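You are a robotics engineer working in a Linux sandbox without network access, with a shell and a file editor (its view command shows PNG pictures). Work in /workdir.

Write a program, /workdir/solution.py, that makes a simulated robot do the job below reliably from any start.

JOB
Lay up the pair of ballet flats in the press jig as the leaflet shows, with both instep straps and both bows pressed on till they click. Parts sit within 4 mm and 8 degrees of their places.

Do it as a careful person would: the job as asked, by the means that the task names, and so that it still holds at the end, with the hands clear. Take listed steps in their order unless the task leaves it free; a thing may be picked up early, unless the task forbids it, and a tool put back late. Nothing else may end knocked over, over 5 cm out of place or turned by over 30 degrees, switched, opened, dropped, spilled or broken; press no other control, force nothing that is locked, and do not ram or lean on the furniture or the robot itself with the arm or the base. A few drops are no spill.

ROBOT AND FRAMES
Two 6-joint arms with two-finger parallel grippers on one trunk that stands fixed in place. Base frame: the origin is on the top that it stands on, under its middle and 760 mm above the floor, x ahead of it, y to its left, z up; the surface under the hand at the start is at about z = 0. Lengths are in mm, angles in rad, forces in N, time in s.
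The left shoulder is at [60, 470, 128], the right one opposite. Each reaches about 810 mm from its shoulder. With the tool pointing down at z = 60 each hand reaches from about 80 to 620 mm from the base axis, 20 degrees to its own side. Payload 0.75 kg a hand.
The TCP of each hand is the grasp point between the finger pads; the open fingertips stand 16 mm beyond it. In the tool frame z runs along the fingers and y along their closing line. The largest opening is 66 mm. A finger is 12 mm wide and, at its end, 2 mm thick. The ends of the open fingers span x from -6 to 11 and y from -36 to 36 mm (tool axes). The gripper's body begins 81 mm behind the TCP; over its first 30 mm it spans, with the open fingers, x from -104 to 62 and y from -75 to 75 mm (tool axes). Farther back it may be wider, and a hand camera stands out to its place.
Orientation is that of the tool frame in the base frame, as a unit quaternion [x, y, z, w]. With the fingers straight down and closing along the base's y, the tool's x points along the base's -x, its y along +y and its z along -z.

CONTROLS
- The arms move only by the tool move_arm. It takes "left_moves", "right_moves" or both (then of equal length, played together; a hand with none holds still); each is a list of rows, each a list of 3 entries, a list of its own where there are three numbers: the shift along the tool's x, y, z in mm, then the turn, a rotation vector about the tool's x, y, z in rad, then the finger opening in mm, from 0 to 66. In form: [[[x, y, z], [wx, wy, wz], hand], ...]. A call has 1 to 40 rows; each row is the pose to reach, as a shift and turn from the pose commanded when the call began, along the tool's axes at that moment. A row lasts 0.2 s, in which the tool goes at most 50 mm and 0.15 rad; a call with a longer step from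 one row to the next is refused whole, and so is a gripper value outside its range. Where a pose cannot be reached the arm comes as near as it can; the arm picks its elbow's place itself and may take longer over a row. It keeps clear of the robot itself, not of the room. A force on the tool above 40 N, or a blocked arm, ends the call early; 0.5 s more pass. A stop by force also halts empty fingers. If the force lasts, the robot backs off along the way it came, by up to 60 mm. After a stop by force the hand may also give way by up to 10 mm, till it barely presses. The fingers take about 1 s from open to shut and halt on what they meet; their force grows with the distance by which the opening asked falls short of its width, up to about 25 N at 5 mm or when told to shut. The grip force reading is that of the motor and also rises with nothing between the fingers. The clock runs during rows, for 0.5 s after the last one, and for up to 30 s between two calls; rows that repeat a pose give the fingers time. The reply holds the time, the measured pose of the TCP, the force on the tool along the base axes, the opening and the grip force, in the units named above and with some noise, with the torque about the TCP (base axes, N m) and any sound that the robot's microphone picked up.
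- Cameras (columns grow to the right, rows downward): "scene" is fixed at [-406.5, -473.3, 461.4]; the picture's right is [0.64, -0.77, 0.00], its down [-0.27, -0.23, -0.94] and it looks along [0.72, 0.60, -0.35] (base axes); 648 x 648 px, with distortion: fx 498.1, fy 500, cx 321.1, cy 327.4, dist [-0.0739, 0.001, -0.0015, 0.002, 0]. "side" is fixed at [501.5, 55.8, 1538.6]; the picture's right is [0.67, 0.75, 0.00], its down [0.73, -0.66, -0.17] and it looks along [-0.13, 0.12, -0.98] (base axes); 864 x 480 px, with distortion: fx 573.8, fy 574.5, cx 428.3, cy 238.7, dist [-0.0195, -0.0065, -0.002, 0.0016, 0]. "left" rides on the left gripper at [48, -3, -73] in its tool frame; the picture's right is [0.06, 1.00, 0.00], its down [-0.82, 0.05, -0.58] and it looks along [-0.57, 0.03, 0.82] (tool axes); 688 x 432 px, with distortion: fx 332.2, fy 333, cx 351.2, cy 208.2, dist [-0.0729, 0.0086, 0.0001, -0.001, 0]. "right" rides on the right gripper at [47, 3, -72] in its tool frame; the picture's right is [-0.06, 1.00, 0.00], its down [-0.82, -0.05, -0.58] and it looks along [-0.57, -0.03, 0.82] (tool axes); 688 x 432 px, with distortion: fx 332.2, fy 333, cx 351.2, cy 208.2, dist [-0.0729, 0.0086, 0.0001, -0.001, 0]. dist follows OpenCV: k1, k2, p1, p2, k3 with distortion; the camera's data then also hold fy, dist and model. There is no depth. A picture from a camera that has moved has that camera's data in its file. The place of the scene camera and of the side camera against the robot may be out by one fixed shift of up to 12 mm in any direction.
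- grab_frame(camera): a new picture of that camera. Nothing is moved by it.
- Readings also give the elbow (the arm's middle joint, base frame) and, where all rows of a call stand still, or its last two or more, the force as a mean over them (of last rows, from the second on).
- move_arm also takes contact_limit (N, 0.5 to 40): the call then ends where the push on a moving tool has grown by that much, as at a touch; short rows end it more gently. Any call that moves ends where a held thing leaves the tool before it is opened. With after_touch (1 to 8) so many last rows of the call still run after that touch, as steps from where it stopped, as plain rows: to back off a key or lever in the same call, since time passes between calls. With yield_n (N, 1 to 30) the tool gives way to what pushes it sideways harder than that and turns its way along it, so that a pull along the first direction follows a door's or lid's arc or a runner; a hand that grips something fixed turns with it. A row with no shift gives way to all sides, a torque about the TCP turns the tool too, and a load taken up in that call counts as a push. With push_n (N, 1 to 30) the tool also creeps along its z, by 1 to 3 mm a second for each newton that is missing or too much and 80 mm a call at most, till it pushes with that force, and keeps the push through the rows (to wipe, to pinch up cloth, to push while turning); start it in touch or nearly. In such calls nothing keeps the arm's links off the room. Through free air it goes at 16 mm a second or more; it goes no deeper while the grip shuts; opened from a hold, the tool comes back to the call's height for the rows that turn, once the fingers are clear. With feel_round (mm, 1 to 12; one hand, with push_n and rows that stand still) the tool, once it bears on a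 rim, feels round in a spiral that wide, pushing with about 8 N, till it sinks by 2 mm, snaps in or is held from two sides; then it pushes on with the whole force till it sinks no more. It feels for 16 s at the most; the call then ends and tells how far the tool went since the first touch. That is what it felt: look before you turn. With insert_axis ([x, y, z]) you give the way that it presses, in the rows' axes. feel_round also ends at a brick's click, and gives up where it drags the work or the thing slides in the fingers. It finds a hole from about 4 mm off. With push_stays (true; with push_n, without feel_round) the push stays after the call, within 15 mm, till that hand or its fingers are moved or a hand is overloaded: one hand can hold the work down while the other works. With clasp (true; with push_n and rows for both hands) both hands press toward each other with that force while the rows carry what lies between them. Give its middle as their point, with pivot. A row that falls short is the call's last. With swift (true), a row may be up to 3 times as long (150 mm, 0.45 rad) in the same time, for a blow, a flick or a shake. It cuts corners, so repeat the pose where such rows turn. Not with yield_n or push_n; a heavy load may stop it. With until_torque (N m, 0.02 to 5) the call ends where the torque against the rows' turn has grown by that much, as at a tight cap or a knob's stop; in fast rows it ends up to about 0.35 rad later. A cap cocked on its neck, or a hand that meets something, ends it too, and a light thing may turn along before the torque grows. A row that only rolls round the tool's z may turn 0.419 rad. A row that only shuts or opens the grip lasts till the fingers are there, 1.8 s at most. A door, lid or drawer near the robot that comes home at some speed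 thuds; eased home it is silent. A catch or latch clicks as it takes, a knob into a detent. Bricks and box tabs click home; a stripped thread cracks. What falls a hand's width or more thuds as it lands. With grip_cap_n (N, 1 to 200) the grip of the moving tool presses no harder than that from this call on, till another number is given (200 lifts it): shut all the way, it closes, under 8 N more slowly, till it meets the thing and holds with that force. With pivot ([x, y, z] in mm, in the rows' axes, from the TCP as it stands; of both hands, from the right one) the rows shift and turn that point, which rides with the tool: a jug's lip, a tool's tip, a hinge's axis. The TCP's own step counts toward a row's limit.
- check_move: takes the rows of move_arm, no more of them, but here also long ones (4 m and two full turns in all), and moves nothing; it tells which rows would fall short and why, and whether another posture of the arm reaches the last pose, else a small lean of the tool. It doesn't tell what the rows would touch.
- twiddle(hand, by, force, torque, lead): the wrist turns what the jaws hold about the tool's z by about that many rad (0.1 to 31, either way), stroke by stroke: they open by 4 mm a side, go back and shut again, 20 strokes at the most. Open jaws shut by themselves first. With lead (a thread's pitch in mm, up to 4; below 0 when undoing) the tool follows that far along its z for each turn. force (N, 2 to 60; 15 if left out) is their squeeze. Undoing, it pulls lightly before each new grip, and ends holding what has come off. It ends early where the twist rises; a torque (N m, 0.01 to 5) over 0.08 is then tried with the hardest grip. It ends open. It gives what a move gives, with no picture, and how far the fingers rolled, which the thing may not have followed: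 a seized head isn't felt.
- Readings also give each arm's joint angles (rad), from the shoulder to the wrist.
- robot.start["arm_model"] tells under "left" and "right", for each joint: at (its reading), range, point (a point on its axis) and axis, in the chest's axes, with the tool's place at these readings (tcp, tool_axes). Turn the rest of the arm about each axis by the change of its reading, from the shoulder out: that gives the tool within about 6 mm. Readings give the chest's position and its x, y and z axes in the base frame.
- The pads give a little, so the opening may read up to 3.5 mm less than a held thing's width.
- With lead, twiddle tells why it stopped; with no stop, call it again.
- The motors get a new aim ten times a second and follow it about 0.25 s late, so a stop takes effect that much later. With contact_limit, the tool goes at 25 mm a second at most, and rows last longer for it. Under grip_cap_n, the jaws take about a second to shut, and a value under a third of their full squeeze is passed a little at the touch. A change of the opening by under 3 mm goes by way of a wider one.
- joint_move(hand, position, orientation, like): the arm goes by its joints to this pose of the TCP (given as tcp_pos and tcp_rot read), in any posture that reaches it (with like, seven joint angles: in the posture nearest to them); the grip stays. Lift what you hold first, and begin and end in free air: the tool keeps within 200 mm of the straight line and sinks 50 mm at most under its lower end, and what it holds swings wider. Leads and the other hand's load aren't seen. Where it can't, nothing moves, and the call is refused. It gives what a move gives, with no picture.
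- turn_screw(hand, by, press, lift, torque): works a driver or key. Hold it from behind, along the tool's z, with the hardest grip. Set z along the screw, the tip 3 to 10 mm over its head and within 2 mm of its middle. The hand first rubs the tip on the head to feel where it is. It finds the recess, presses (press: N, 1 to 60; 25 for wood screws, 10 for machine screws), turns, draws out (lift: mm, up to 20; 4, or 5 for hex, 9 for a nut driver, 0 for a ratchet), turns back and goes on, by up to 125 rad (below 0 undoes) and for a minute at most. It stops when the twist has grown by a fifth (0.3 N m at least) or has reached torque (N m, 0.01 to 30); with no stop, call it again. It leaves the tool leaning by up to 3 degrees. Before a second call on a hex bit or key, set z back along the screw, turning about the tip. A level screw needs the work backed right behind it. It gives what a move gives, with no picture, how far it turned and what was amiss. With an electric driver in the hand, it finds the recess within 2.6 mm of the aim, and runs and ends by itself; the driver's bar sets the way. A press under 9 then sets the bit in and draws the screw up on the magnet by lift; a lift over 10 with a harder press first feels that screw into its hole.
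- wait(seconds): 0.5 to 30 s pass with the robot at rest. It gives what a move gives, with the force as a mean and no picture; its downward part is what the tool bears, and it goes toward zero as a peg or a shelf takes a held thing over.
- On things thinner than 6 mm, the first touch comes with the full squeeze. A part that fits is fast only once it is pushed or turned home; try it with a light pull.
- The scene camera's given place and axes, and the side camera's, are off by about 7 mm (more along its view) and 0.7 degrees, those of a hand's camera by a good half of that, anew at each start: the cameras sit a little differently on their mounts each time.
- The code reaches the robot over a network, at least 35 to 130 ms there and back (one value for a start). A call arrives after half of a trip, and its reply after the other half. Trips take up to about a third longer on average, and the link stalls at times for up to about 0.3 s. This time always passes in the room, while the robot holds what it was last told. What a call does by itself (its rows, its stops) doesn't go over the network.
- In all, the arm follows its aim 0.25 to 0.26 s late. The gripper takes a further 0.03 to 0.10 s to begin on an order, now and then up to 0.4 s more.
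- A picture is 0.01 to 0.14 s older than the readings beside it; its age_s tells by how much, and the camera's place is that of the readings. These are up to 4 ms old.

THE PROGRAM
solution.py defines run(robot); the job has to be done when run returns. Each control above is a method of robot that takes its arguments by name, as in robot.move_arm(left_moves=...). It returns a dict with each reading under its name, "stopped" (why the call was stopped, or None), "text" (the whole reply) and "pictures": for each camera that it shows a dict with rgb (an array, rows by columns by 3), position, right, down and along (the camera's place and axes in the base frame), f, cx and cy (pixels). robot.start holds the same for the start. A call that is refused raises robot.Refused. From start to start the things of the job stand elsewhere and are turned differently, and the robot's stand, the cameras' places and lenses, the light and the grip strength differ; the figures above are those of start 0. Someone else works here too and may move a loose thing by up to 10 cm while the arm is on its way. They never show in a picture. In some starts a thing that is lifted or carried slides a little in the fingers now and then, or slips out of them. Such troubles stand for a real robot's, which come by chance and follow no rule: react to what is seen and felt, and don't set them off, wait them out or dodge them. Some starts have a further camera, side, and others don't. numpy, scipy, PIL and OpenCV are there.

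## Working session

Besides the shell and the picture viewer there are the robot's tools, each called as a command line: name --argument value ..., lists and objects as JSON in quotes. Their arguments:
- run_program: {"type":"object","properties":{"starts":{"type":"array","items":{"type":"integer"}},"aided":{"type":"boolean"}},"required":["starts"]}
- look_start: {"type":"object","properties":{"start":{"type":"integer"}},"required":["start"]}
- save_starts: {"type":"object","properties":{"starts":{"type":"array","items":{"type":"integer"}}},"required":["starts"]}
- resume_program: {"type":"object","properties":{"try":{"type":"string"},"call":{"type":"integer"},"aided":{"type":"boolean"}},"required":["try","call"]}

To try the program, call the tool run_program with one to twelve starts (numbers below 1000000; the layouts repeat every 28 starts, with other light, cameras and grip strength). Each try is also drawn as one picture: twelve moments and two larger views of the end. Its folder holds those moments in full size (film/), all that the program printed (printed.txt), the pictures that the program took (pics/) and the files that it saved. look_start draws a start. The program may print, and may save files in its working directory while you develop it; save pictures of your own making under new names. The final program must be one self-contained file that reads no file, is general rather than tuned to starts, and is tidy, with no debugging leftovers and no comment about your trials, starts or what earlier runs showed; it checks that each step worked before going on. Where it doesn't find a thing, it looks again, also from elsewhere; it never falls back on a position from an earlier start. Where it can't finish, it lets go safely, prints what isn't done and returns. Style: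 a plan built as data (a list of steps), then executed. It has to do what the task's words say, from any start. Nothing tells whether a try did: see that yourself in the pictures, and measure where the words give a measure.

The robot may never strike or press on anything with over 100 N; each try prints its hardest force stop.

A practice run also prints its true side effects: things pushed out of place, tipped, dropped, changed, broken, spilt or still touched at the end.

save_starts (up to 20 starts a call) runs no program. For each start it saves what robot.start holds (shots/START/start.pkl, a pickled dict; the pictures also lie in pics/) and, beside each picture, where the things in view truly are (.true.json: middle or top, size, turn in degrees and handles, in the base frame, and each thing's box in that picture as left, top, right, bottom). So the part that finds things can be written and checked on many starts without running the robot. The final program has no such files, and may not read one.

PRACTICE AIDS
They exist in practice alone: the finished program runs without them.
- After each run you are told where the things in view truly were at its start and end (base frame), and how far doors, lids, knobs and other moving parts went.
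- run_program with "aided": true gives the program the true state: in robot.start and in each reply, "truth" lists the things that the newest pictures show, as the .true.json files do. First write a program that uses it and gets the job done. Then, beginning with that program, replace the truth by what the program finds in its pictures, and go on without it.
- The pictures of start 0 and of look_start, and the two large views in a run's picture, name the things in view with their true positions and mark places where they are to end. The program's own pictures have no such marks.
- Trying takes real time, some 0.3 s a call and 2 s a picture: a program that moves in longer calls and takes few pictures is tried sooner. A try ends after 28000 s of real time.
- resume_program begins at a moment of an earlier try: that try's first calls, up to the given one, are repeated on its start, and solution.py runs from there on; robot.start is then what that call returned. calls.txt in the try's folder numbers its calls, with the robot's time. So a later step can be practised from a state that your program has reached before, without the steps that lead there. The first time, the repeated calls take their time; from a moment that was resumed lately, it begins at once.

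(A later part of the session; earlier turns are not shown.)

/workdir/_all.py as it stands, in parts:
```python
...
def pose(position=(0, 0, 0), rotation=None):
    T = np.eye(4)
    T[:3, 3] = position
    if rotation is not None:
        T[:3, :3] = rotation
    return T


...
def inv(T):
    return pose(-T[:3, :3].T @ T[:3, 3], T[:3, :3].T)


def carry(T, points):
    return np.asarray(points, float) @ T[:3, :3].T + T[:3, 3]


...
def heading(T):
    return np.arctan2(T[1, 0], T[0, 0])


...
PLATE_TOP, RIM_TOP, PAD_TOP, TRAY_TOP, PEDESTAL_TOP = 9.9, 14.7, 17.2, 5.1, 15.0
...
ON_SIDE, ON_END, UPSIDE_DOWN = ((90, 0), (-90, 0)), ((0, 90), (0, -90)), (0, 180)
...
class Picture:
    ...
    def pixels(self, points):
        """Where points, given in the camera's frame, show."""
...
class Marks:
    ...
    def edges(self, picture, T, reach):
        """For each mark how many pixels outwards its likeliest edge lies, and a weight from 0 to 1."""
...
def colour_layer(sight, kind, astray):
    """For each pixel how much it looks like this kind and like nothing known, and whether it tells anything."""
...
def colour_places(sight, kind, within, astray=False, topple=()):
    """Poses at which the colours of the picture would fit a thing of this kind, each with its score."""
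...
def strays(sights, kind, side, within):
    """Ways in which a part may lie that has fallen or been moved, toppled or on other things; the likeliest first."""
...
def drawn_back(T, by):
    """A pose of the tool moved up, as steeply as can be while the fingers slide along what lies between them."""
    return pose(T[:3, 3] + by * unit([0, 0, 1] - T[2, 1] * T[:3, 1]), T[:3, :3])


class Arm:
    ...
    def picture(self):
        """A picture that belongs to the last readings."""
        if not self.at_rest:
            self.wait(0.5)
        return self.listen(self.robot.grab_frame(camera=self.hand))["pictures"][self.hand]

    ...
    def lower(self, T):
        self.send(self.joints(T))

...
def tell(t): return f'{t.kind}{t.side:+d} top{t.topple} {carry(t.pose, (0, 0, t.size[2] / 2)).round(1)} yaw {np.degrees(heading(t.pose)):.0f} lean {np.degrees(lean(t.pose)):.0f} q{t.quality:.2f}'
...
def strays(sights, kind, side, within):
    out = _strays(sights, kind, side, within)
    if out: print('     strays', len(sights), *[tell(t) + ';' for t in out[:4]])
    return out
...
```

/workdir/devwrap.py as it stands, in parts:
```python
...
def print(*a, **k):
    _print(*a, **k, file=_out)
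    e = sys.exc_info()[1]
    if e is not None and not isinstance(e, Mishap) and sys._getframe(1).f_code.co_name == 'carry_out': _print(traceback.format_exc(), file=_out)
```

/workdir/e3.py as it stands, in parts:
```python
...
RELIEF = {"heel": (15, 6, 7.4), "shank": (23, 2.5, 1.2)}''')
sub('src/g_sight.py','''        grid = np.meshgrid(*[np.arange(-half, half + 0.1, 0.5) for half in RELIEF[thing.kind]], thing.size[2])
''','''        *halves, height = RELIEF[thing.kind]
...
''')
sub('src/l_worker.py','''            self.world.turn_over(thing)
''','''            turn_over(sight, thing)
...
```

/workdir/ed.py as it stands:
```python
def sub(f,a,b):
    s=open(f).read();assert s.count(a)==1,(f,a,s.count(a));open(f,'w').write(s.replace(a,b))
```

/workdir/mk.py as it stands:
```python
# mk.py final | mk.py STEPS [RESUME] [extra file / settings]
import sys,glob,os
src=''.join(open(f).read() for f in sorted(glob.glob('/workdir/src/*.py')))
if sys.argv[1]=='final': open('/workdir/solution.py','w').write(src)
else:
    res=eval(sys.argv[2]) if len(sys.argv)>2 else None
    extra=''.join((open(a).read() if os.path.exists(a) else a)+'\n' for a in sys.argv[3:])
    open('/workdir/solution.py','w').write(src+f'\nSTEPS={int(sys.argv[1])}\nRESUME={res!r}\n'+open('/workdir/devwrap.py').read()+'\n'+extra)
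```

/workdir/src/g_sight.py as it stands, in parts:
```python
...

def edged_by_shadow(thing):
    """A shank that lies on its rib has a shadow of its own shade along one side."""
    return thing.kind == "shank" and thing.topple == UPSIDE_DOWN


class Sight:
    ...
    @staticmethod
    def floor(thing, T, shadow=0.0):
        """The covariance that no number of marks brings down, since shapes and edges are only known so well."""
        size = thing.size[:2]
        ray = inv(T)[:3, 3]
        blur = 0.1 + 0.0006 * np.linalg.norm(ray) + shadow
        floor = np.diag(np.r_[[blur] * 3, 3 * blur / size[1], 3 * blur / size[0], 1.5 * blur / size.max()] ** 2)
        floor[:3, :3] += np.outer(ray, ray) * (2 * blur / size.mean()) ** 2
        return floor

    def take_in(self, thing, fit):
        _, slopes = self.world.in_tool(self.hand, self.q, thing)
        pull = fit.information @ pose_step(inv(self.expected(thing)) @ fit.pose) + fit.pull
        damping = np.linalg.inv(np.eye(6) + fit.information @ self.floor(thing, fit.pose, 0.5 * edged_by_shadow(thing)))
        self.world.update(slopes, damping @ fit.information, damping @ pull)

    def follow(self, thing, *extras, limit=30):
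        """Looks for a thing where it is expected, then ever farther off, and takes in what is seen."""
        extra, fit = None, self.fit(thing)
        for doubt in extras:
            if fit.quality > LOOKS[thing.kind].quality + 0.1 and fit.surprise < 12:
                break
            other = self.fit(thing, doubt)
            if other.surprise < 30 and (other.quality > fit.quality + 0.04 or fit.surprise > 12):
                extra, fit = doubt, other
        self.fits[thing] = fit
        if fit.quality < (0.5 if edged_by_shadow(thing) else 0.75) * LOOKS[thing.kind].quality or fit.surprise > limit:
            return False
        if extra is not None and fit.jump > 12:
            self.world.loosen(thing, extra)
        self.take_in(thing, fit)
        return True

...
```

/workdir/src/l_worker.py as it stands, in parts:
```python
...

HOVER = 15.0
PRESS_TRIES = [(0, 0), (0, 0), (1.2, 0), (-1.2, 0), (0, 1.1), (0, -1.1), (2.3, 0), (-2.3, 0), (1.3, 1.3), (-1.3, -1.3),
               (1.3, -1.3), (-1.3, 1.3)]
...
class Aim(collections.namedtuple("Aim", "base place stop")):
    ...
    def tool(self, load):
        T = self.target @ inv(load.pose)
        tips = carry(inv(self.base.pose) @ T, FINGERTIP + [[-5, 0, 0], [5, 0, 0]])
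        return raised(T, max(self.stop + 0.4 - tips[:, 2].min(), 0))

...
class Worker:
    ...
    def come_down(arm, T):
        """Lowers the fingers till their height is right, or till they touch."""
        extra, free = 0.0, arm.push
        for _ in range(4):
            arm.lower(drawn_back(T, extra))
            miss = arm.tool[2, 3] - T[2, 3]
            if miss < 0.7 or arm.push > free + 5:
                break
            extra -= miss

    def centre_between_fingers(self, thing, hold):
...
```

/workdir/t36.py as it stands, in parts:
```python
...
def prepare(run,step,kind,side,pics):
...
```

View /workdir/v/a.png

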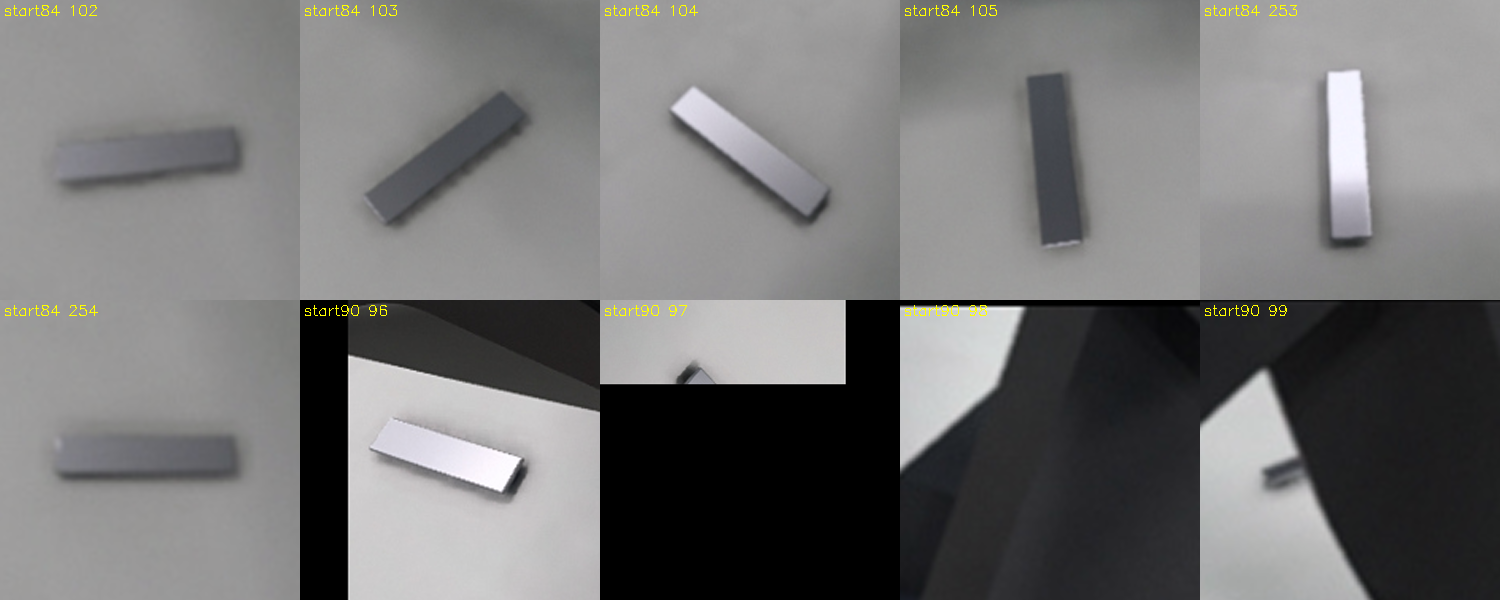

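```bash
cd /workdir && cat > t55.py <<'E'
from t36 import *
run,step,n=sys.argv[1],eval(sys.argv[2]),int(sys.argv[3])
w,S=prepare(run,step,'shank',1,[n]); s=S[0]
L=colour_layer(s,'shank',True)
im=np.clip(s.picture.rgb[...,::-1],0,255).astype(np.uint8)
for sc,T in sorted(colour_places(s,'shank',w.in_the_open,True),key=lambda e:-e[0]):
    print('%.2f'%sc,T[:3,3].round(0),'%.0f'%np.degrees(heading(T)))
    u=s.picture.pixels(carry(inv(s.camera)@T,np.array([[-27,0,0],[27,0,0.]]))).astype(int); cv2.line(im,tuple(u[0]),tuple(u[1]),(0,255,0),1)
count, labels, boxes, _ = cv2.connectedComponentsWithStats(np.uint8(L[..., 0] > 0.5))
print(sorted(boxes[1:,4])[::-1][:30])
for t in strays([s],'shank',1,w.in_the_open)[:5]: print(tell(t))
cv2.imwrite('v/a.png',np.hstack([im,np.uint8(np.dstack([L[...,0]*255]*3))]))
E
python3 t55.py 037_start84 "('shank',-1)" 254; cat bb.sh
```

```text
0.88 [  49. -243.    2.] 2
0.70 [121. 243.   2.] -102
0.67 [-59. 123.   2.] -93
0.66 [ 321. -258.    2.] -174
0.49 [ 47. -37.   2.] -145
[np.int32(1320), np.int32(1224), np.int32(1085), np.int32(962), np.int32(930), np.int32(844), np.int32(796), np.int32(554), np.int32(417), np.int32(389), np.int32(332), np.int32(247), np.int32(224), np.int32(193), np.int32(176), np.int32(155), np.int32(81), np.int32(74), np.int32(61), np.int32(44), np.int32(39), np.int32(32), np.int32(31), np.int32(30), np.int32(26), np.int32(15), np.int32(14), np.int32(14), np.int32(14), np.int32(13)]
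shank+1 top() [  49.8 -243.3    7.4] yaw -2 lean 13 q0.75
shank+1 top(35, 0) [115.7 214.2   8.5] yaw 76 lean 4 q0.59
shank+1 top(35, 0) [  48.3 -244.3    9.8] yaw -1 lean 13 q0.58
shank+1 top() [ 59.8 -17.9   7.9] yaw 111 lean 7 q0.42
shank+1 top(35, 0) [ 321.5 -255.5    7.9] yaw 178 lean 17 q0.34
k=$1; shift
(python3 t45.py $k 0/2 "$@" > b0.txt &  python3 t45.py $k 1/2 "$@" > b1.txt; wait; sort b0.txt b1.txt)
```

View /workdir/v/a.png

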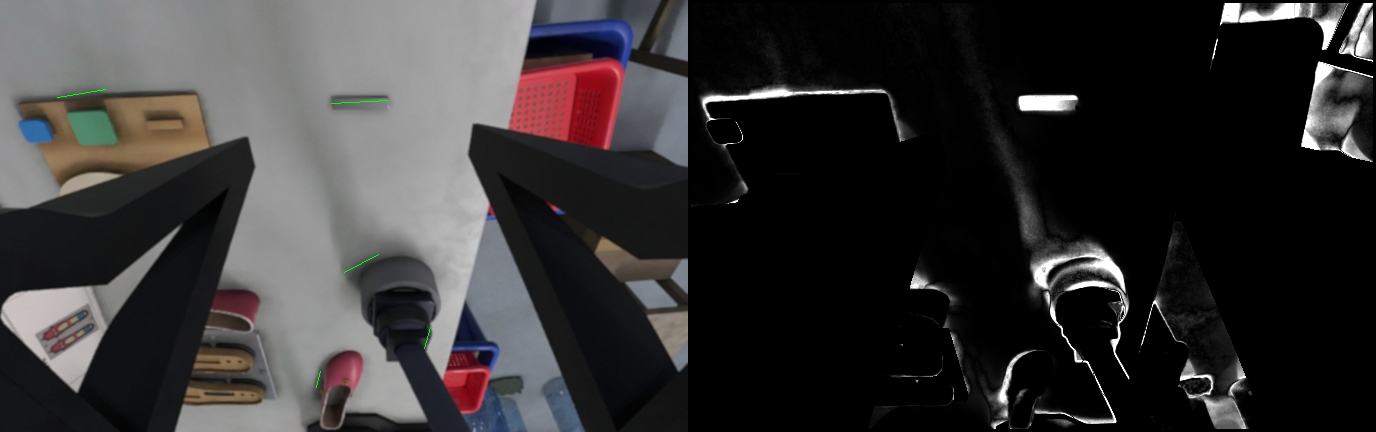

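```bash
cd /workdir && python3 - <<'E'
from ed import sub
sub('src/g_sight.py','''def edged_by_shadow(thing):
    """A shank that lies on its rib has a shadow of its own shade along one side."""
    return thing.kind == "shank" and thing.topple == UPSIDE_DOWN
''','''def grey_on_grey(thing):
    """Whether a shank has got onto the bench, where its glints and its shadow pass for its edges."""
    return thing.kind == "shank" and thing.handled and not thing.holder and thing.pose[2, 3] < PLATE_TOP + 2
''')
sub('src/g_sight.py','0.5 * edged_by_shadow(thing)','0.5 * grey_on_grey(thing)')
sub('src/g_sight.py','0.5 if edged_by_shadow(thing)','0.5 if grey_on_grey(thing)')
sub('src/g_sight.py','def floor(thing, T, shadow=0.0):','def floor(thing, T, extra_blur=0.0):')
sub('src/g_sight.py','np.linalg.norm(ray) + shadow','np.linalg.norm(ray) + extra_blur')
sub('src/l_worker.py','''        """Lowers the fingers till their height is right, or till they touch."""
        extra, free = 0.0, arm.push
        for _ in range(4):
            arm.lower(drawn_back(T, extra))
            miss = arm.tool[2, 3] - T[2, 3]
            if miss < 0.7 or arm.push > free + 5:
                break
            extra -= miss
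''','''        """Lowers the fingers till their height is right, or till they touch; then eases off if they press."""
        extra, free = 0.0, arm.push
        for _ in range(4):
            arm.lower(drawn_back(T, extra))
            miss = arm.tool[2, 3] - T[2, 3]
            if miss < 0.7 or arm.push > free + 5:
                break
            extra -= miss
        if arm.push > free + 9:
            arm.lower(drawn_back(T, extra + (arm.push - free - 4) / STIFFNESS))
''')
sub('src/l_worker.py','HOVER = 15.0\n','HOVER, STIFFNESS = 15.0, 8.0\n')
E
cat t45.py; ./bb.sh shank
```

```text
# benchmark of single views: python3 t45.py kind part/parts [patch file]
from t36 import *
import rp
kind=sys.argv[1];part,parts=map(int,sys.argv[2].split('/'))
for f in sys.argv[3:]: exec(open(f).read(),rp.__dict__)
strays=rp._strays if not hasattr(rp,'patched_strays') else rp.patched_strays
E=[e for e in pickle.load(open(f'ev_{kind}.pkl','rb')) if not(kind=='shank' and e['true'][2]==17)]
for e in E[part::parts]:
    pics=[n for n,t in e['pics'] if t.startswith('search')][:6]
    w,C=state(e['run'],e['step'])
    for t in w.world.things: t.__dict__.setdefault('strayed',False)
    K=w.known(kind)
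    if K: w.world.forget(max(K,key=lambda t:(t.side==e['step'][1] if kind in HANDED else 0,t.pose[1,3]*e['step'][1])))
    S=sights_of(w,C,pics);row=[]
    for n in pics:
        s=S[n];s.follow_all()
        shown=s.picture.shows(carry(inv(s.camera),e['true']+np.array([[0,0,0],[15,0,0],[-15,0,0],[0,15,0],[0,-15,0]]))).mean()
        t0=time.process_time();f=strays([s],kind,e['step'][1] if kind in HANDED else 1,w.in_the_open);dt=time.process_time()-t0
        thr=0.68*0.95*LOOKS[kind].quality
        real=[i for i,t in enumerate(f) if np.linalg.norm(t.middle[:2]-e['true'][:2])<20]
        ph=[]
        for i,t in enumerate(f):
            if i not in real and t.quality>thr and all(gap(t.pose,o.pose)>15 for o in ph): ph.append(t)
        rq=f[real[0]].quality if real else 0
        row.append(('%.2f'%rq if shown>.7 else ' -- ')+'/%d/%d'%(sum(t.quality>rq for t in ph),len(ph)))
    print(e['run'][:3],e['run'][9:].rjust(3),e['true'],e['tilt'],*row,'%.1fs'%dt,flush=True)
025  84 [134. -61.   2.] 0 0.99/0/2 1.8s
025  91 [300. -52.  23.] 0 0.94/0/1 0.86/0/2 2.2s
027  97 [383. 374.   2.] 0 1.00/0/2 1.9s
028  98 [300.  51.  23.] 0 0.82/0/1 2.4s
028 102 [ 301. -283.   20.] 0 0.98/0/1 1.7s
028 105 [345. 228.   2.] 0 0.96/0/1 1.9s
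029 103 [ 75. 243.   2.] 0 0.99/0/2 1.7s
029 103 [313. -41.   2.] 0 0.99/0/2 2.1s
029 103 [346. 241.   2.] 0 0.96/0/4  -- /4/4 0.66/1/3 2.1s
029 105 [387. 376.   2.] 0 0.99/0/3 2.2s
029 107 [344. 126.   2.] 0 0.99/0/2 2.2s
029 108 [417. 372.   6.] 10 0.74/0/2  -- /0/2 1.9s
029 109 [299. -50.  23.] 0 0.90/0/1 2.4s
029 110 [399. 272.   2.] 180 0.98/0/1 1.7s
029 111 [299.  53.  23.] 0 0.80/0/1 2.1s
029 112 [135. -86.   2.] 0 0.91/0/2 2.9s
029 112 [397. 440.   2.] 0 0.99/0/2 2.5s
030 108 [ 349. -224.    2.] 0 0.99/0/1 2.0s
030 108 [404. 368.   8.] 0 0.81/0/3 1.9s
030 108 [407. 366.   8.] 0 0.77/0/4 2.2s
030 113 [ 335. -114.    2.] 0 0.97/0/4 2.0s
030 113 [ 336. -121.    2.] 0  -- /1/1 0.81/2/5 2.1s
030 114 [297.  73.  30.] 43 0.27/0/0 0.41/2/2 0.77/0/2 1.7s
030 114 [300. -52.  23.] 0 0.93/0/3 1.8s
030 115 [305. 251.  25.] 5 0.78/0/1 2.3s
030 116 [283. -63.  27.] 180 0.75/0/2 1.7s
030 116 [384. 300.   2.] 0 0.99/0/1  -- /1/1 2.2s
030 117 [247.  -1.   2.] 0 1.00/0/3 1.8s
030 118 [312. 110.   9.] 15 0.55/1/1  -- /4/4 0.75/0/3 0.00/3/3  -- /2/2  -- /1/1 1.1s
030 119 [396. 236.   2.] 0 0.98/0/2 1.8s
```

```bash
cd /workdir && python3 mk.py 18 None "DROPS=dict(heel=.25,sole=.25,shank=.7,cushion=.25,insole=.25,gel=.25,upper=.25,strap=.25,bow=.25)" "SEED=3" && cp -r src old/src14
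```

```text
(no output)
```

run_program --starts '[93,94,95,96,97,98,99,100,101,102]' --aided true

```text
start 93: the program ran to its end; ended at 1561 s after 1466 calls; force stops 0; side effects: none; picture: runs/038_start93/film.png
truly, at the start (base frame, mm): low heel middle [530.0, 352.0, 7.0], turned 96.0 degrees; left cup sole middle [201.0, 350.0, 7.0], turned -71.0 degrees; steel shank middle [372.0, 563.0, 17.0], turned -85.0 degrees; forefoot cushion middle [299.0, 557.0, 17.0], turned -85.0 degrees; left insole middle [314.0, 478.0, 17.0], turned -85.0 degrees; gel heel pad middle [237.0, 552.0, 18.0], turned -85.0 degrees; left pink upper middle [137.0, 87.0, 22.0], turned -169.0 degrees; low heel middle [561.0, -205.0, 7.0], turned -149.0 degrees; right cup sole middle [302.0, -164.0, 7.0], turned -103.0 degrees; steel shank middle [259.0, -350.0, 17.0], turned -93.0 degrees; forefoot cushion middle [331.0, -354.0, 17.0], turned -93.0 degrees; right insole middle [318.0, -273.0, 17.0], turned -93.0 degrees; gel heel pad middle [393.0, -358.0, 18.0], turned -93.0 degrees; right pink upper middle [340.0, -52.0, 22.0], turned -88.0 degrees; instep strap middle [326.0, 258.0, 15.0], turned 176.0 degrees; white bow middle [588.0, 439.0, 5.0], turned -87.0 degrees
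truly, at the end (base frame, mm): low heel middle [248.0, 152.0, 17.0], turned -90.0 degrees; left cup sole middle [319.0, 153.0, 25.0], turned -90.0 degrees; steel shank middle [299.0, 154.0, 23.0], turned -90.0 degrees; forefoot cushion middle [360.0, 154.0, 23.0], turned -90.0 degrees; left insole middle [319.0, 154.0, 27.0], turned -90.0 degrees; gel heel pad middle [251.0, 153.0, 28.0], turned -89.0 degrees; left pink upper middle [319.0, 153.0, 50.0], turned -90.0 degrees; low heel middle [248.0, 48.0, 17.0], turned -90.0 degrees; right cup sole middle [319.0, 49.0, 25.0], turned -90.0 degrees; steel shank middle [300.0, 49.0, 23.0], turned -90.0 degrees; forefoot cushion middle [360.0, 50.0, 23.0], turned 90.0 degrees; right insole middle [320.0, 49.0, 27.0], turned -90.0 degrees; gel heel pad middle [251.0, 49.0, 28.0], turned 90.0 degrees; right pink upper middle [320.0, 49.0, 50.0], turned -90.0 degrees; instep strap middle [307.0, 155.0, 62.0], turned -90.0 degrees; white bow middle [370.0, 151.0, 64.0], turned -90.0 degrees

start 94: the program ran to its end; ended at 1131 s after 1010 calls; force stops 0; side effects: none; picture: runs/038_start94/film.png
truly, at the start (base frame, mm): low heel middle [479.0, 314.0, 7.0], turned 154.0 degrees; left cup sole middle [228.0, 318.0, 7.0], turned -90.0 degrees; steel shank middle [363.0, 491.0, 17.0], turned -96.0 degrees; forefoot cushion middle [290.0, 499.0, 17.0], turned -96.0 degrees; left insole middle [290.0, 418.0, 17.0], turned -96.0 degrees; gel heel pad middle [229.0, 505.0, 18.0], turned -96.0 degrees; left pink upper middle [318.0, 221.0, 22.0], turned -96.0 degrees; low heel middle [433.0, -112.0, 7.0], turned 3.0 degrees; right cup sole middle [284.0, -163.0, 7.0], turned -108.0 degrees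; steel shank middle [246.0, -376.0, 17.0], turned -89.0 degrees; forefoot cushion middle [319.0, -375.0, 17.0], turned -89.0 degrees; right insole middle [299.0, -295.0, 17.0], turned -89.0 degrees; gel heel pad middle [381.0, -373.0, 18.0], turned -89.0 degrees; right pink upper middle [133.0, 92.0, 22.0], turned -17.0 degrees; instep strap middle [483.0, 553.0, 15.0], turned -35.0 degrees; white bow middle [454.0, 470.0, 5.0], turned -104.0 degrees
truly, at the end (base frame, mm): low heel middle [248.0, 102.0, 17.0], turned -90.0 degrees; left cup sole middle [319.0, 101.0, 25.0], turned -90.0 degrees; steel shank middle [299.0, 101.0, 23.0], turned -90.0 degrees; forefoot cushion middle [361.0, 102.0, 23.0], turned -89.0 degrees; left insole middle [318.0, 101.0, 27.0], turned -89.0 degrees; gel heel pad middle [250.0, 101.0, 28.0], turned -89.0 degrees; left pink upper middle [319.0, 101.0, 50.0], turned -89.0 degrees; low heel middle [248.0, -2.0, 17.0], turned -90.0 degrees; right cup sole middle [319.0, -3.0, 25.0], turned -91.0 degrees; steel shank middle [299.0, -2.0, 23.0], turned -91.0 degrees; forefoot cushion middle [360.0, -2.0, 23.0], turned -91.0 degrees; right insole middle [319.0, -3.0, 27.0], turned -91.0 degrees; gel heel pad middle [251.0, -2.0, 28.0], turned -91.0 degrees; right pink upper middle [319.0, -2.0, 50.0], turned -90.0 degrees; instep strap middle [307.0, 103.0, 62.0], turned -89.0 degrees; white bow middle [370.0, 100.0, 64.0], turned -89.0 degrees

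start 95: the program ran to its end; ended at 1053 s after 979 calls; force stops 0; side effects: none; picture: runs/038_start95/film.png
truly, at the start (base frame, mm): low heel middle [221.0, 654.0, 7.0], turned 11.0 degrees; left cup sole middle [300.0, 352.0, 7.0], turned -92.0 degrees; steel shank middle [378.0, 528.0, 17.0], turned -86.0 degrees; forefoot cushion middle [305.0, 524.0, 17.0], turned -86.0 degrees; left insole middle [318.0, 444.0, 17.0], turned -86.0 degrees; gel heel pad middle [243.0, 520.0, 18.0], turned -86.0 degrees; left pink upper middle [311.0, 258.0, 22.0], turned -92.0 degrees; low heel middle [373.0, -170.0, 7.0], turned -88.0 degrees; right cup sole middle [155.0, -131.0, 7.0], turned 99.0 degrees; steel shank middle [250.0, -345.0, 17.0], turned -84.0 degrees; forefoot cushion middle [323.0, -338.0, 17.0], turned -84.0 degrees; right insole middle [297.0, -260.0, 17.0], turned -84.0 degrees; gel heel pad middle [384.0, -332.0, 18.0], turned -84.0 degrees; right pink upper middle [126.0, 56.0, 22.0], turned 18.0 degrees; instep strap middle [527.0, 373.0, 15.0], turned 19.0 degrees; white bow middle [547.0, 455.0, 5.0], turned -64.0 degrees
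truly, at the end (base frame, mm): low heel middle [248.0, 152.0, 17.0], turned -90.0 degrees; left cup sole middle [319.0, 151.0, 25.0], turned -90.0 degrees; steel shank middle [300.0, 151.0, 23.0], turned -89.0 degrees; forefoot cushion middle [360.0, 151.0, 23.0], turned 90.0 degrees; left insole middle [319.0, 151.0, 27.0], turned -90.0 degrees; gel heel pad middle [251.0, 151.0, 28.0], turned -90.0 degrees; left pink upper middle [320.0, 151.0, 50.0], turned -90.0 degrees; low heel middle [248.0, 48.0, 17.0], turned -90.0 degrees; right cup sole middle [319.0, 48.0, 25.0], turned -90.0 degrees; steel shank middle [300.0, 48.0, 23.0], turned -91.0 degrees; forefoot cushion middle [360.0, 48.0, 23.0], turned -91.0 degrees; right insole middle [319.0, 48.0, 27.0], turned -90.0 degrees; gel heel pad middle [251.0, 49.0, 28.0], turned 90.0 degrees; right pink upper middle [320.0, 49.0, 50.0], turned -90.0 degrees; instep strap middle [308.0, 153.0, 62.0], turned -89.0 degrees; white bow middle [371.0, 149.0, 64.0], turned 90.0 degrees

start 96: the program ran to its end; ended at 1442 s after 1337 calls; force stops 0; side effects: none; picture: runs/038_start96/film.png
truly, at the start (base frame, mm): low heel middle [473.0, 314.0, 7.0], turned 113.0 degrees; left cup sole middle [199.0, 260.0, 7.0], turned -93.0 degrees; steel shank middle [360.0, 430.0, 17.0], turned -90.0 degrees; forefoot cushion middle [287.0, 430.0, 17.0], turned -90.0 degrees; left insole middle [295.0, 350.0, 17.0], turned -90.0 degrees; gel heel pad middle [225.0, 430.0, 18.0], turned -90.0 degrees; left pink upper middle [196.0, 163.0, 22.0], turned -94.0 degrees; low heel middle [461.0, -517.0, 7.0], turned -126.0 degrees; right cup sole middle [11.0, -301.0, 7.0], turned 179.0 degrees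; steel shank middle [255.0, -436.0, 17.0], turned -89.0 degrees; forefoot cushion middle [328.0, -435.0, 17.0], turned -89.0 degrees; right insole middle [309.0, -355.0, 17.0], turned -89.0 degrees; gel heel pad middle [390.0, -434.0, 18.0], turned -89.0 degrees; right pink upper middle [344.0, -205.0, 22.0], turned 161.0 degrees; instep strap middle [330.0, 528.0, 15.0], turned -146.0 degrees; white bow middle [549.0, 304.0, 5.0], turned -113.0 degrees
truly, at the end (base frame, mm): low heel middle [248.0, 52.0, 17.0], turned -90.0 degrees; left cup sole middle [319.0, 51.0, 25.0], turned -90.0 degrees; steel shank middle [299.0, 51.0, 23.0], turned -90.0 degrees; forefoot cushion middle [360.0, 52.0, 23.0], turned -90.0 degrees; left insole middle [319.0, 51.0, 27.0], turned -90.0 degrees; gel heel pad middle [251.0, 51.0, 28.0], turned -90.0 degrees; left pink upper middle [319.0, 51.0, 50.0], turned -90.0 degrees; low heel middle [248.0, -52.0, 17.0], turned -90.0 degrees; right cup sole middle [320.0, -51.0, 25.0], turned -90.0 degrees; steel shank middle [300.0, -51.0, 23.0], turned -90.0 degrees; forefoot cushion middle [361.0, -51.0, 23.0], turned -91.0 degrees; right insole middle [320.0, -51.0, 27.0], turned -90.0 degrees; gel heel pad middle [251.0, -50.0, 28.0], turned -90.0 degrees; right pink upper middle [319.0, -51.0, 50.0], turned -91.0 degrees; instep strap middle [307.0, 53.0, 62.0], turned -89.0 degrees; white bow middle [370.0, 49.0, 64.0], turned -89.0 degrees

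start 97: the program ran to its end; ended at 2288 s after 1802 calls; force stops 0; side effects: none; picture: runs/038_start97/film.png
truly, at the start (base frame, mm): low heel middle [61.0, 305.0, 7.0], turned 164.0 degrees; left cup sole middle [305.0, 350.0, 7.0], turned -93.0 degrees; steel shank middle [361.0, 538.0, 17.0], turned -88.0 degrees; forefoot cushion middle [288.0, 535.0, 17.0], turned -88.0 degrees; left insole middle [299.0, 455.0, 17.0], turned -88.0 degrees; gel heel pad middle [226.0, 533.0, 18.0], turned -88.0 degrees; left pink upper middle [114.0, 155.0, 22.0], turned -24.0 degrees; low heel middle [452.0, -75.0, 7.0], turned 155.0 degrees; right cup sole middle [345.0, -173.0, 7.0], turned -94.0 degrees; steel shank middle [254.0, -350.0, 17.0], turned -91.0 degrees; forefoot cushion middle [327.0, -351.0, 17.0], turned -91.0 degrees; right insole middle [311.0, -271.0, 17.0], turned -91.0 degrees; gel heel pad middle [389.0, -352.0, 18.0], turned -91.0 degrees; right pink upper middle [287.0, -80.0, 22.0], turned -90.0 degrees; instep strap middle [358.0, 257.0, 15.0], turned 116.0 degrees; white bow middle [488.0, 528.0, 5.0], turned -73.0 degrees
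truly, at the end (base frame, mm): low heel middle [248.0, 152.0, 17.0], turned -89.0 degrees; left cup sole middle [319.0, 151.0, 25.0], turned -90.0 degrees; steel shank middle [299.0, 151.0, 23.0], turned 91.0 degrees; forefoot cushion middle [288.0, 535.0, 17.0], turned -88.0 degrees; left insole middle [299.0, 455.0, 17.0], turned -88.0 degrees; gel heel pad middle [226.0, 533.0, 18.0], turned -88.0 degrees; left pink upper middle [114.0, 155.0, 22.0], turned -24.0 degrees; low heel middle [248.0, 48.0, 17.0], turned -90.0 degrees; right cup sole middle [319.0, 48.0, 25.0], turned -90.0 degrees; steel shank middle [305.0, 5.0, 12.0], turned -89.0 degrees; forefoot cushion middle [327.0, -351.0, 17.0], turned -91.0 degrees; right insole middle [311.0, -271.0, 17.0], turned -91.0 degrees; gel heel pad middle [389.0, -352.0, 18.0], turned -91.0 degrees; right pink upper middle [287.0, -80.0, 22.0], turned -90.0 degrees; instep strap middle [358.0, 257.0, 15.0], turned 116.0 degrees; white bow middle [488.0, 528.0, 5.0], turned -73.0 degrees

start 98: the program ran to its end; ended at 1375 s after 1113 calls; force stops 1, the hardest at 47 N; side effects: none; picture: runs/038_start98/film.png
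truly, at the start (base frame, mm): low heel middle [104.0, 313.0, 7.0], turned 72.0 degrees; left cup sole middle [297.0, 266.0, 7.0], turned -87.0 degrees; steel shank middle [379.0, 471.0, 17.0], turned -93.0 degrees; forefoot cushion middle [306.0, 474.0, 17.0], turned -93.0 degrees; left insole middle [311.0, 394.0, 17.0], turned -93.0 degrees; gel heel pad middle [244.0, 477.0, 18.0], turned -93.0 degrees; left pink upper middle [222.0, 155.0, 22.0], turned 100.0 degrees; low heel middle [100.0, 16.0, 7.0], turned 0.0 degrees; right cup sole middle [337.0, -277.0, 7.0], turned -86.0 degrees; steel shank middle [229.0, -452.0, 17.0], turned -97.0 degrees; forefoot cushion middle [301.0, -461.0, 17.0], turned -97.0 degrees; right insole middle [294.0, -380.0, 17.0], turned -97.0 degrees; gel heel pad middle [363.0, -469.0, 18.0], turned -97.0 degrees; right pink upper middle [319.0, -170.0, 22.0], turned -83.0 degrees; instep strap middle [561.0, 382.0, 15.0], turned 145.0 degrees; white bow middle [475.0, 357.0, 5.0], turned -106.0 degrees
truly, at the end (base frame, mm): low heel middle [248.0, 52.0, 17.0], turned -90.0 degrees; left cup sole middle [319.0, 52.0, 25.0], turned -90.0 degrees; steel shank middle [379.0, 480.0, 8.0], turned 93.0 degrees; forefoot cushion middle [307.0, 471.0, 17.0], turned -94.0 degrees; left insole middle [310.0, 391.0, 17.0], turned -94.0 degrees; gel heel pad middle [245.0, 475.0, 18.0], turned -94.0 degrees; left pink upper middle [222.0, 155.0, 22.0], turned 100.0 degrees; low heel middle [248.0, -52.0, 17.0], turned -90.0 degrees; right cup sole middle [319.0, -52.0, 25.0], turned -90.0 degrees; steel shank middle [229.0, -452.0, 17.0], turned -97.0 degrees; forefoot cushion middle [301.0, -461.0, 17.0], turned -97.0 degrees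; right insole middle [294.0, -380.0, 17.0], turned -97.0 degrees; gel heel pad middle [363.0, -469.0, 18.0], turned -97.0 degrees; right pink upper middle [319.0, -170.0, 22.0], turned -83.0 degrees; instep strap middle [561.0, 382.0, 15.0], turned 145.0 degrees; white bow middle [475.0, 357.0, 5.0], turned -106.0 degrees

start 99: the program ran to its end; ended at 1247 s after 1148 calls; force stops 0; side effects: none; picture: runs/038_start99/film.png
truly, at the start (base frame, mm): low heel middle [90.0, 265.0, 7.0], turned 51.0 degrees; left cup sole middle [302.0, 351.0, 7.0], turned -87.0 degrees; steel shank middle [368.0, 543.0, 17.0], turned -84.0 degrees; forefoot cushion middle [295.0, 535.0, 17.0], turned -84.0 degrees; left insole middle [312.0, 457.0, 17.0], turned -84.0 degrees; gel heel pad middle [233.0, 529.0, 18.0], turned -84.0 degrees; left pink upper middle [271.0, 242.0, 22.0], turned -100.0 degrees; low heel middle [518.0, -276.0, 7.0], turned -11.0 degrees; right cup sole middle [316.0, -157.0, 7.0], turned -89.0 degrees; steel shank middle [261.0, -363.0, 17.0], turned -86.0 degrees; forefoot cushion middle [334.0, -358.0, 17.0], turned -86.0 degrees; right insole middle [310.0, -280.0, 17.0], turned -86.0 degrees; gel heel pad middle [396.0, -353.0, 18.0], turned -86.0 degrees; right pink upper middle [303.0, -67.0, 22.0], turned -92.0 degrees; instep strap middle [465.0, 629.0, 15.0], turned -157.0 degrees; white bow middle [459.0, 557.0, 5.0], turned -99.0 degrees
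truly, at the end (base frame, mm): low heel middle [248.0, 152.0, 17.0], turned -90.0 degrees; left cup sole middle [319.0, 151.0, 25.0], turned -90.0 degrees; steel shank middle [300.0, 152.0, 23.0], turned -90.0 degrees; forefoot cushion middle [360.0, 151.0, 23.0], turned -90.0 degrees; left insole middle [319.0, 152.0, 27.0], turned -90.0 degrees; gel heel pad middle [251.0, 152.0, 28.0], turned -91.0 degrees; left pink upper middle [319.0, 151.0, 50.0], turned -90.0 degrees; low heel middle [248.0, 48.0, 17.0], turned -90.0 degrees; right cup sole middle [319.0, 47.0, 25.0], turned -90.0 degrees; steel shank middle [300.0, 47.0, 23.0], turned -90.0 degrees; forefoot cushion middle [360.0, 47.0, 23.0], turned 89.0 degrees; right insole middle [319.0, 47.0, 27.0], turned -90.0 degrees; gel heel pad middle [251.0, 47.0, 28.0], turned -90.0 degrees; right pink upper middle [319.0, 47.0, 50.0], turned -90.0 degrees; instep strap middle [307.0, 153.0, 62.0], turned 90.0 degrees; white bow middle [370.0, 149.0, 64.0], turned -90.0 degrees

start 100: the program ran to its end; ended at 1085 s after 1019 calls; force stops 0; side effects: none; picture: runs/038_start100/film.png
truly, at the start (base frame, mm): low heel middle [445.0, 320.0, 7.0], turned 85.0 degrees; left cup sole middle [295.0, 284.0, 7.0], turned -95.0 degrees; steel shank middle [334.0, 471.0, 17.0], turned -98.0 degrees; forefoot cushion middle [262.0, 481.0, 17.0], turned -98.0 degrees; left insole middle [258.0, 401.0, 17.0], turned -98.0 degrees; gel heel pad middle [201.0, 490.0, 18.0], turned -98.0 degrees; left pink upper middle [165.0, 174.0, 22.0], turned -93.0 degrees; low heel middle [398.0, -325.0, 7.0], turned -5.0 degrees; right cup sole middle [232.0, -274.0, 7.0], turned -83.0 degrees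; steel shank middle [186.0, -461.0, 17.0], turned -94.0 degrees; forefoot cushion middle [259.0, -466.0, 17.0], turned -94.0 degrees; right insole middle [247.0, -385.0, 17.0], turned -94.0 degrees; gel heel pad middle [321.0, -471.0, 18.0], turned -94.0 degrees; right pink upper middle [221.0, -168.0, 22.0], turned -94.0 degrees; instep strap middle [463.0, 388.0, 15.0], turned 45.0 degrees; white bow middle [405.0, 444.0, 5.0], turned -109.0 degrees
truly, at the end (base frame, mm): low heel middle [198.0, 52.0, 17.0], turned -90.0 degrees; left cup sole middle [269.0, 52.0, 25.0], turned -90.0 degrees; steel shank middle [250.0, 51.0, 23.0], turned -90.0 degrees; forefoot cushion middle [310.0, 51.0, 23.0], turned -90.0 degrees; left insole middle [268.0, 52.0, 27.0], turned -90.0 degrees; gel heel pad middle [200.0, 52.0, 28.0], turned 90.0 degrees; left pink upper middle [268.0, 52.0, 50.0], turned -91.0 degrees; low heel middle [198.0, -52.0, 17.0], turned -89.0 degrees; right cup sole middle [269.0, -52.0, 25.0], turned -90.0 degrees; steel shank middle [251.0, -52.0, 23.0], turned -91.0 degrees; forefoot cushion middle [310.0, -52.0, 23.0], turned -91.0 degrees; right insole middle [268.0, -52.0, 27.0], turned -90.0 degrees; gel heel pad middle [201.0, -51.0, 28.0], turned -90.0 degrees; right pink upper middle [270.0, -52.0, 50.0], turned -90.0 degrees; instep strap middle [256.0, 53.0, 62.0], turned 90.0 degrees; white bow middle [319.0, 49.0, 64.0], turned -90.0 degrees

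start 101: the program ran to its end; ended at 4744 s after 3364 calls; force stops 0; side effects: none; picture: runs/038_start101/film.png
truly, at the start (base frame, mm): low heel middle [262.0, 555.0, 7.0], turned 83.0 degrees; left cup sole middle [182.0, 221.0, 7.0], turned -100.0 degrees; steel shank middle [374.0, 420.0, 17.0], turned -100.0 degrees; forefoot cushion middle [302.0, 433.0, 17.0], turned -100.0 degrees; left insole middle [296.0, 353.0, 17.0], turned -100.0 degrees; gel heel pad middle [240.0, 443.0, 18.0], turned -100.0 degrees; left pink upper middle [140.0, -30.0, 22.0], turned -162.0 degrees; low heel middle [442.0, -278.0, 7.0], turned -89.0 degrees; right cup sole middle [261.0, -264.0, 7.0], turned -98.0 degrees; steel shank middle [231.0, -468.0, 17.0], turned -95.0 degrees; forefoot cushion middle [304.0, -474.0, 17.0], turned -95.0 degrees; right insole middle [293.0, -393.0, 17.0], turned -95.0 degrees; gel heel pad middle [366.0, -479.0, 18.0], turned -95.0 degrees; right pink upper middle [312.0, -166.0, 22.0], turned -88.0 degrees; instep strap middle [578.0, 350.0, 15.0], turned 76.0 degrees; white bow middle [462.0, 415.0, 5.0], turned -74.0 degrees
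truly, at the end (base frame, mm): low heel middle [248.0, 52.0, 17.0], turned -90.0 degrees; left cup sole middle [319.0, 51.0, 25.0], turned -90.0 degrees; steel shank middle [292.0, 70.0, 31.0], turned 92.0 degrees; forefoot cushion middle [302.0, 433.0, 17.0], turned -100.0 degrees; left insole middle [296.0, 353.0, 17.0], turned -100.0 degrees; gel heel pad middle [240.0, 443.0, 18.0], turned -100.0 degrees; left pink upper middle [140.0, -30.0, 22.0], turned -162.0 degrees; low heel middle [248.0, -52.0, 17.0], turned -90.0 degrees; right cup sole middle [319.0, -52.0, 25.0], turned -90.0 degrees; steel shank middle [227.0, -468.0, 17.0], turned -97.0 degrees; forefoot cushion middle [299.0, -477.0, 17.0], turned -97.0 degrees; right insole middle [290.0, -395.0, 17.0], turned -95.0 degrees; gel heel pad middle [361.0, -483.0, 18.0], turned -97.0 degrees; right pink upper middle [312.0, -166.0, 22.0], turned -88.0 degrees; instep strap middle [578.0, 350.0, 15.0], turned 76.0 degrees; white bow middle [462.0, 415.0, 5.0], turned -74.0 degrees

start 102: the program ran to its end; ended at 1406 s after 1296 calls; force stops 0; side effects: none; picture: runs/038_start102/film.png
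truly, at the start (base frame, mm): low heel middle [584.0, 353.0, 7.0], turned -79.0 degrees; left cup sole middle [265.0, 333.0, 7.0], turned -86.0 degrees; steel shank middle [367.0, 506.0, 17.0], turned -106.0 degrees; forefoot cushion middle [297.0, 525.0, 17.0], turned -106.0 degrees; left insole middle [283.0, 446.0, 17.0], turned -106.0 degrees; gel heel pad middle [237.0, 542.0, 18.0], turned -106.0 degrees; left pink upper middle [257.0, 216.0, 22.0], turned -83.0 degrees; low heel middle [596.0, -237.0, 7.0], turned -73.0 degrees; right cup sole middle [348.0, -170.0, 7.0], turned -91.0 degrees; steel shank middle [246.0, -372.0, 17.0], turned -85.0 degrees; forefoot cushion middle [318.0, -366.0, 17.0], turned -85.0 degrees; right insole middle [293.0, -288.0, 17.0], turned -85.0 degrees; gel heel pad middle [380.0, -360.0, 18.0], turned -85.0 degrees; right pink upper middle [146.0, -184.0, 22.0], turned 180.0 degrees; instep strap middle [445.0, 212.0, 15.0], turned 121.0 degrees; white bow middle [527.0, 474.0, 5.0], turned -67.0 degrees
truly, at the end (base frame, mm): low heel middle [248.0, 102.0, 17.0], turned -90.0 degrees; left cup sole middle [319.0, 102.0, 25.0], turned -90.0 degrees; steel shank middle [300.0, 102.0, 23.0], turned -89.0 degrees; forefoot cushion middle [360.0, 102.0, 23.0], turned -89.0 degrees; left insole middle [319.0, 102.0, 27.0], turned -90.0 degrees; gel heel pad middle [251.0, 101.0, 28.0], turned 91.0 degrees; left pink upper middle [320.0, 102.0, 50.0], turned -90.0 degrees; low heel middle [248.0, -2.0, 17.0], turned -90.0 degrees; right cup sole middle [319.0, -2.0, 25.0], turned -89.0 degrees; steel shank middle [300.0, -2.0, 23.0], turned -90.0 degrees; forefoot cushion middle [360.0, -1.0, 23.0], turned 90.0 degrees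; right insole middle [320.0, -2.0, 27.0], turned -89.0 degrees; right pink upper middle [320.0, -2.0, 50.0], turned -89.0 degrees; instep strap middle [308.0, 103.0, 62.0], turned -90.0 degrees; white bow middle [371.0, 100.0, 64.0], turned -90.0 degrees; instep strap middle [308.0, -4.0, 62.0], turned 90.0 degrees
```

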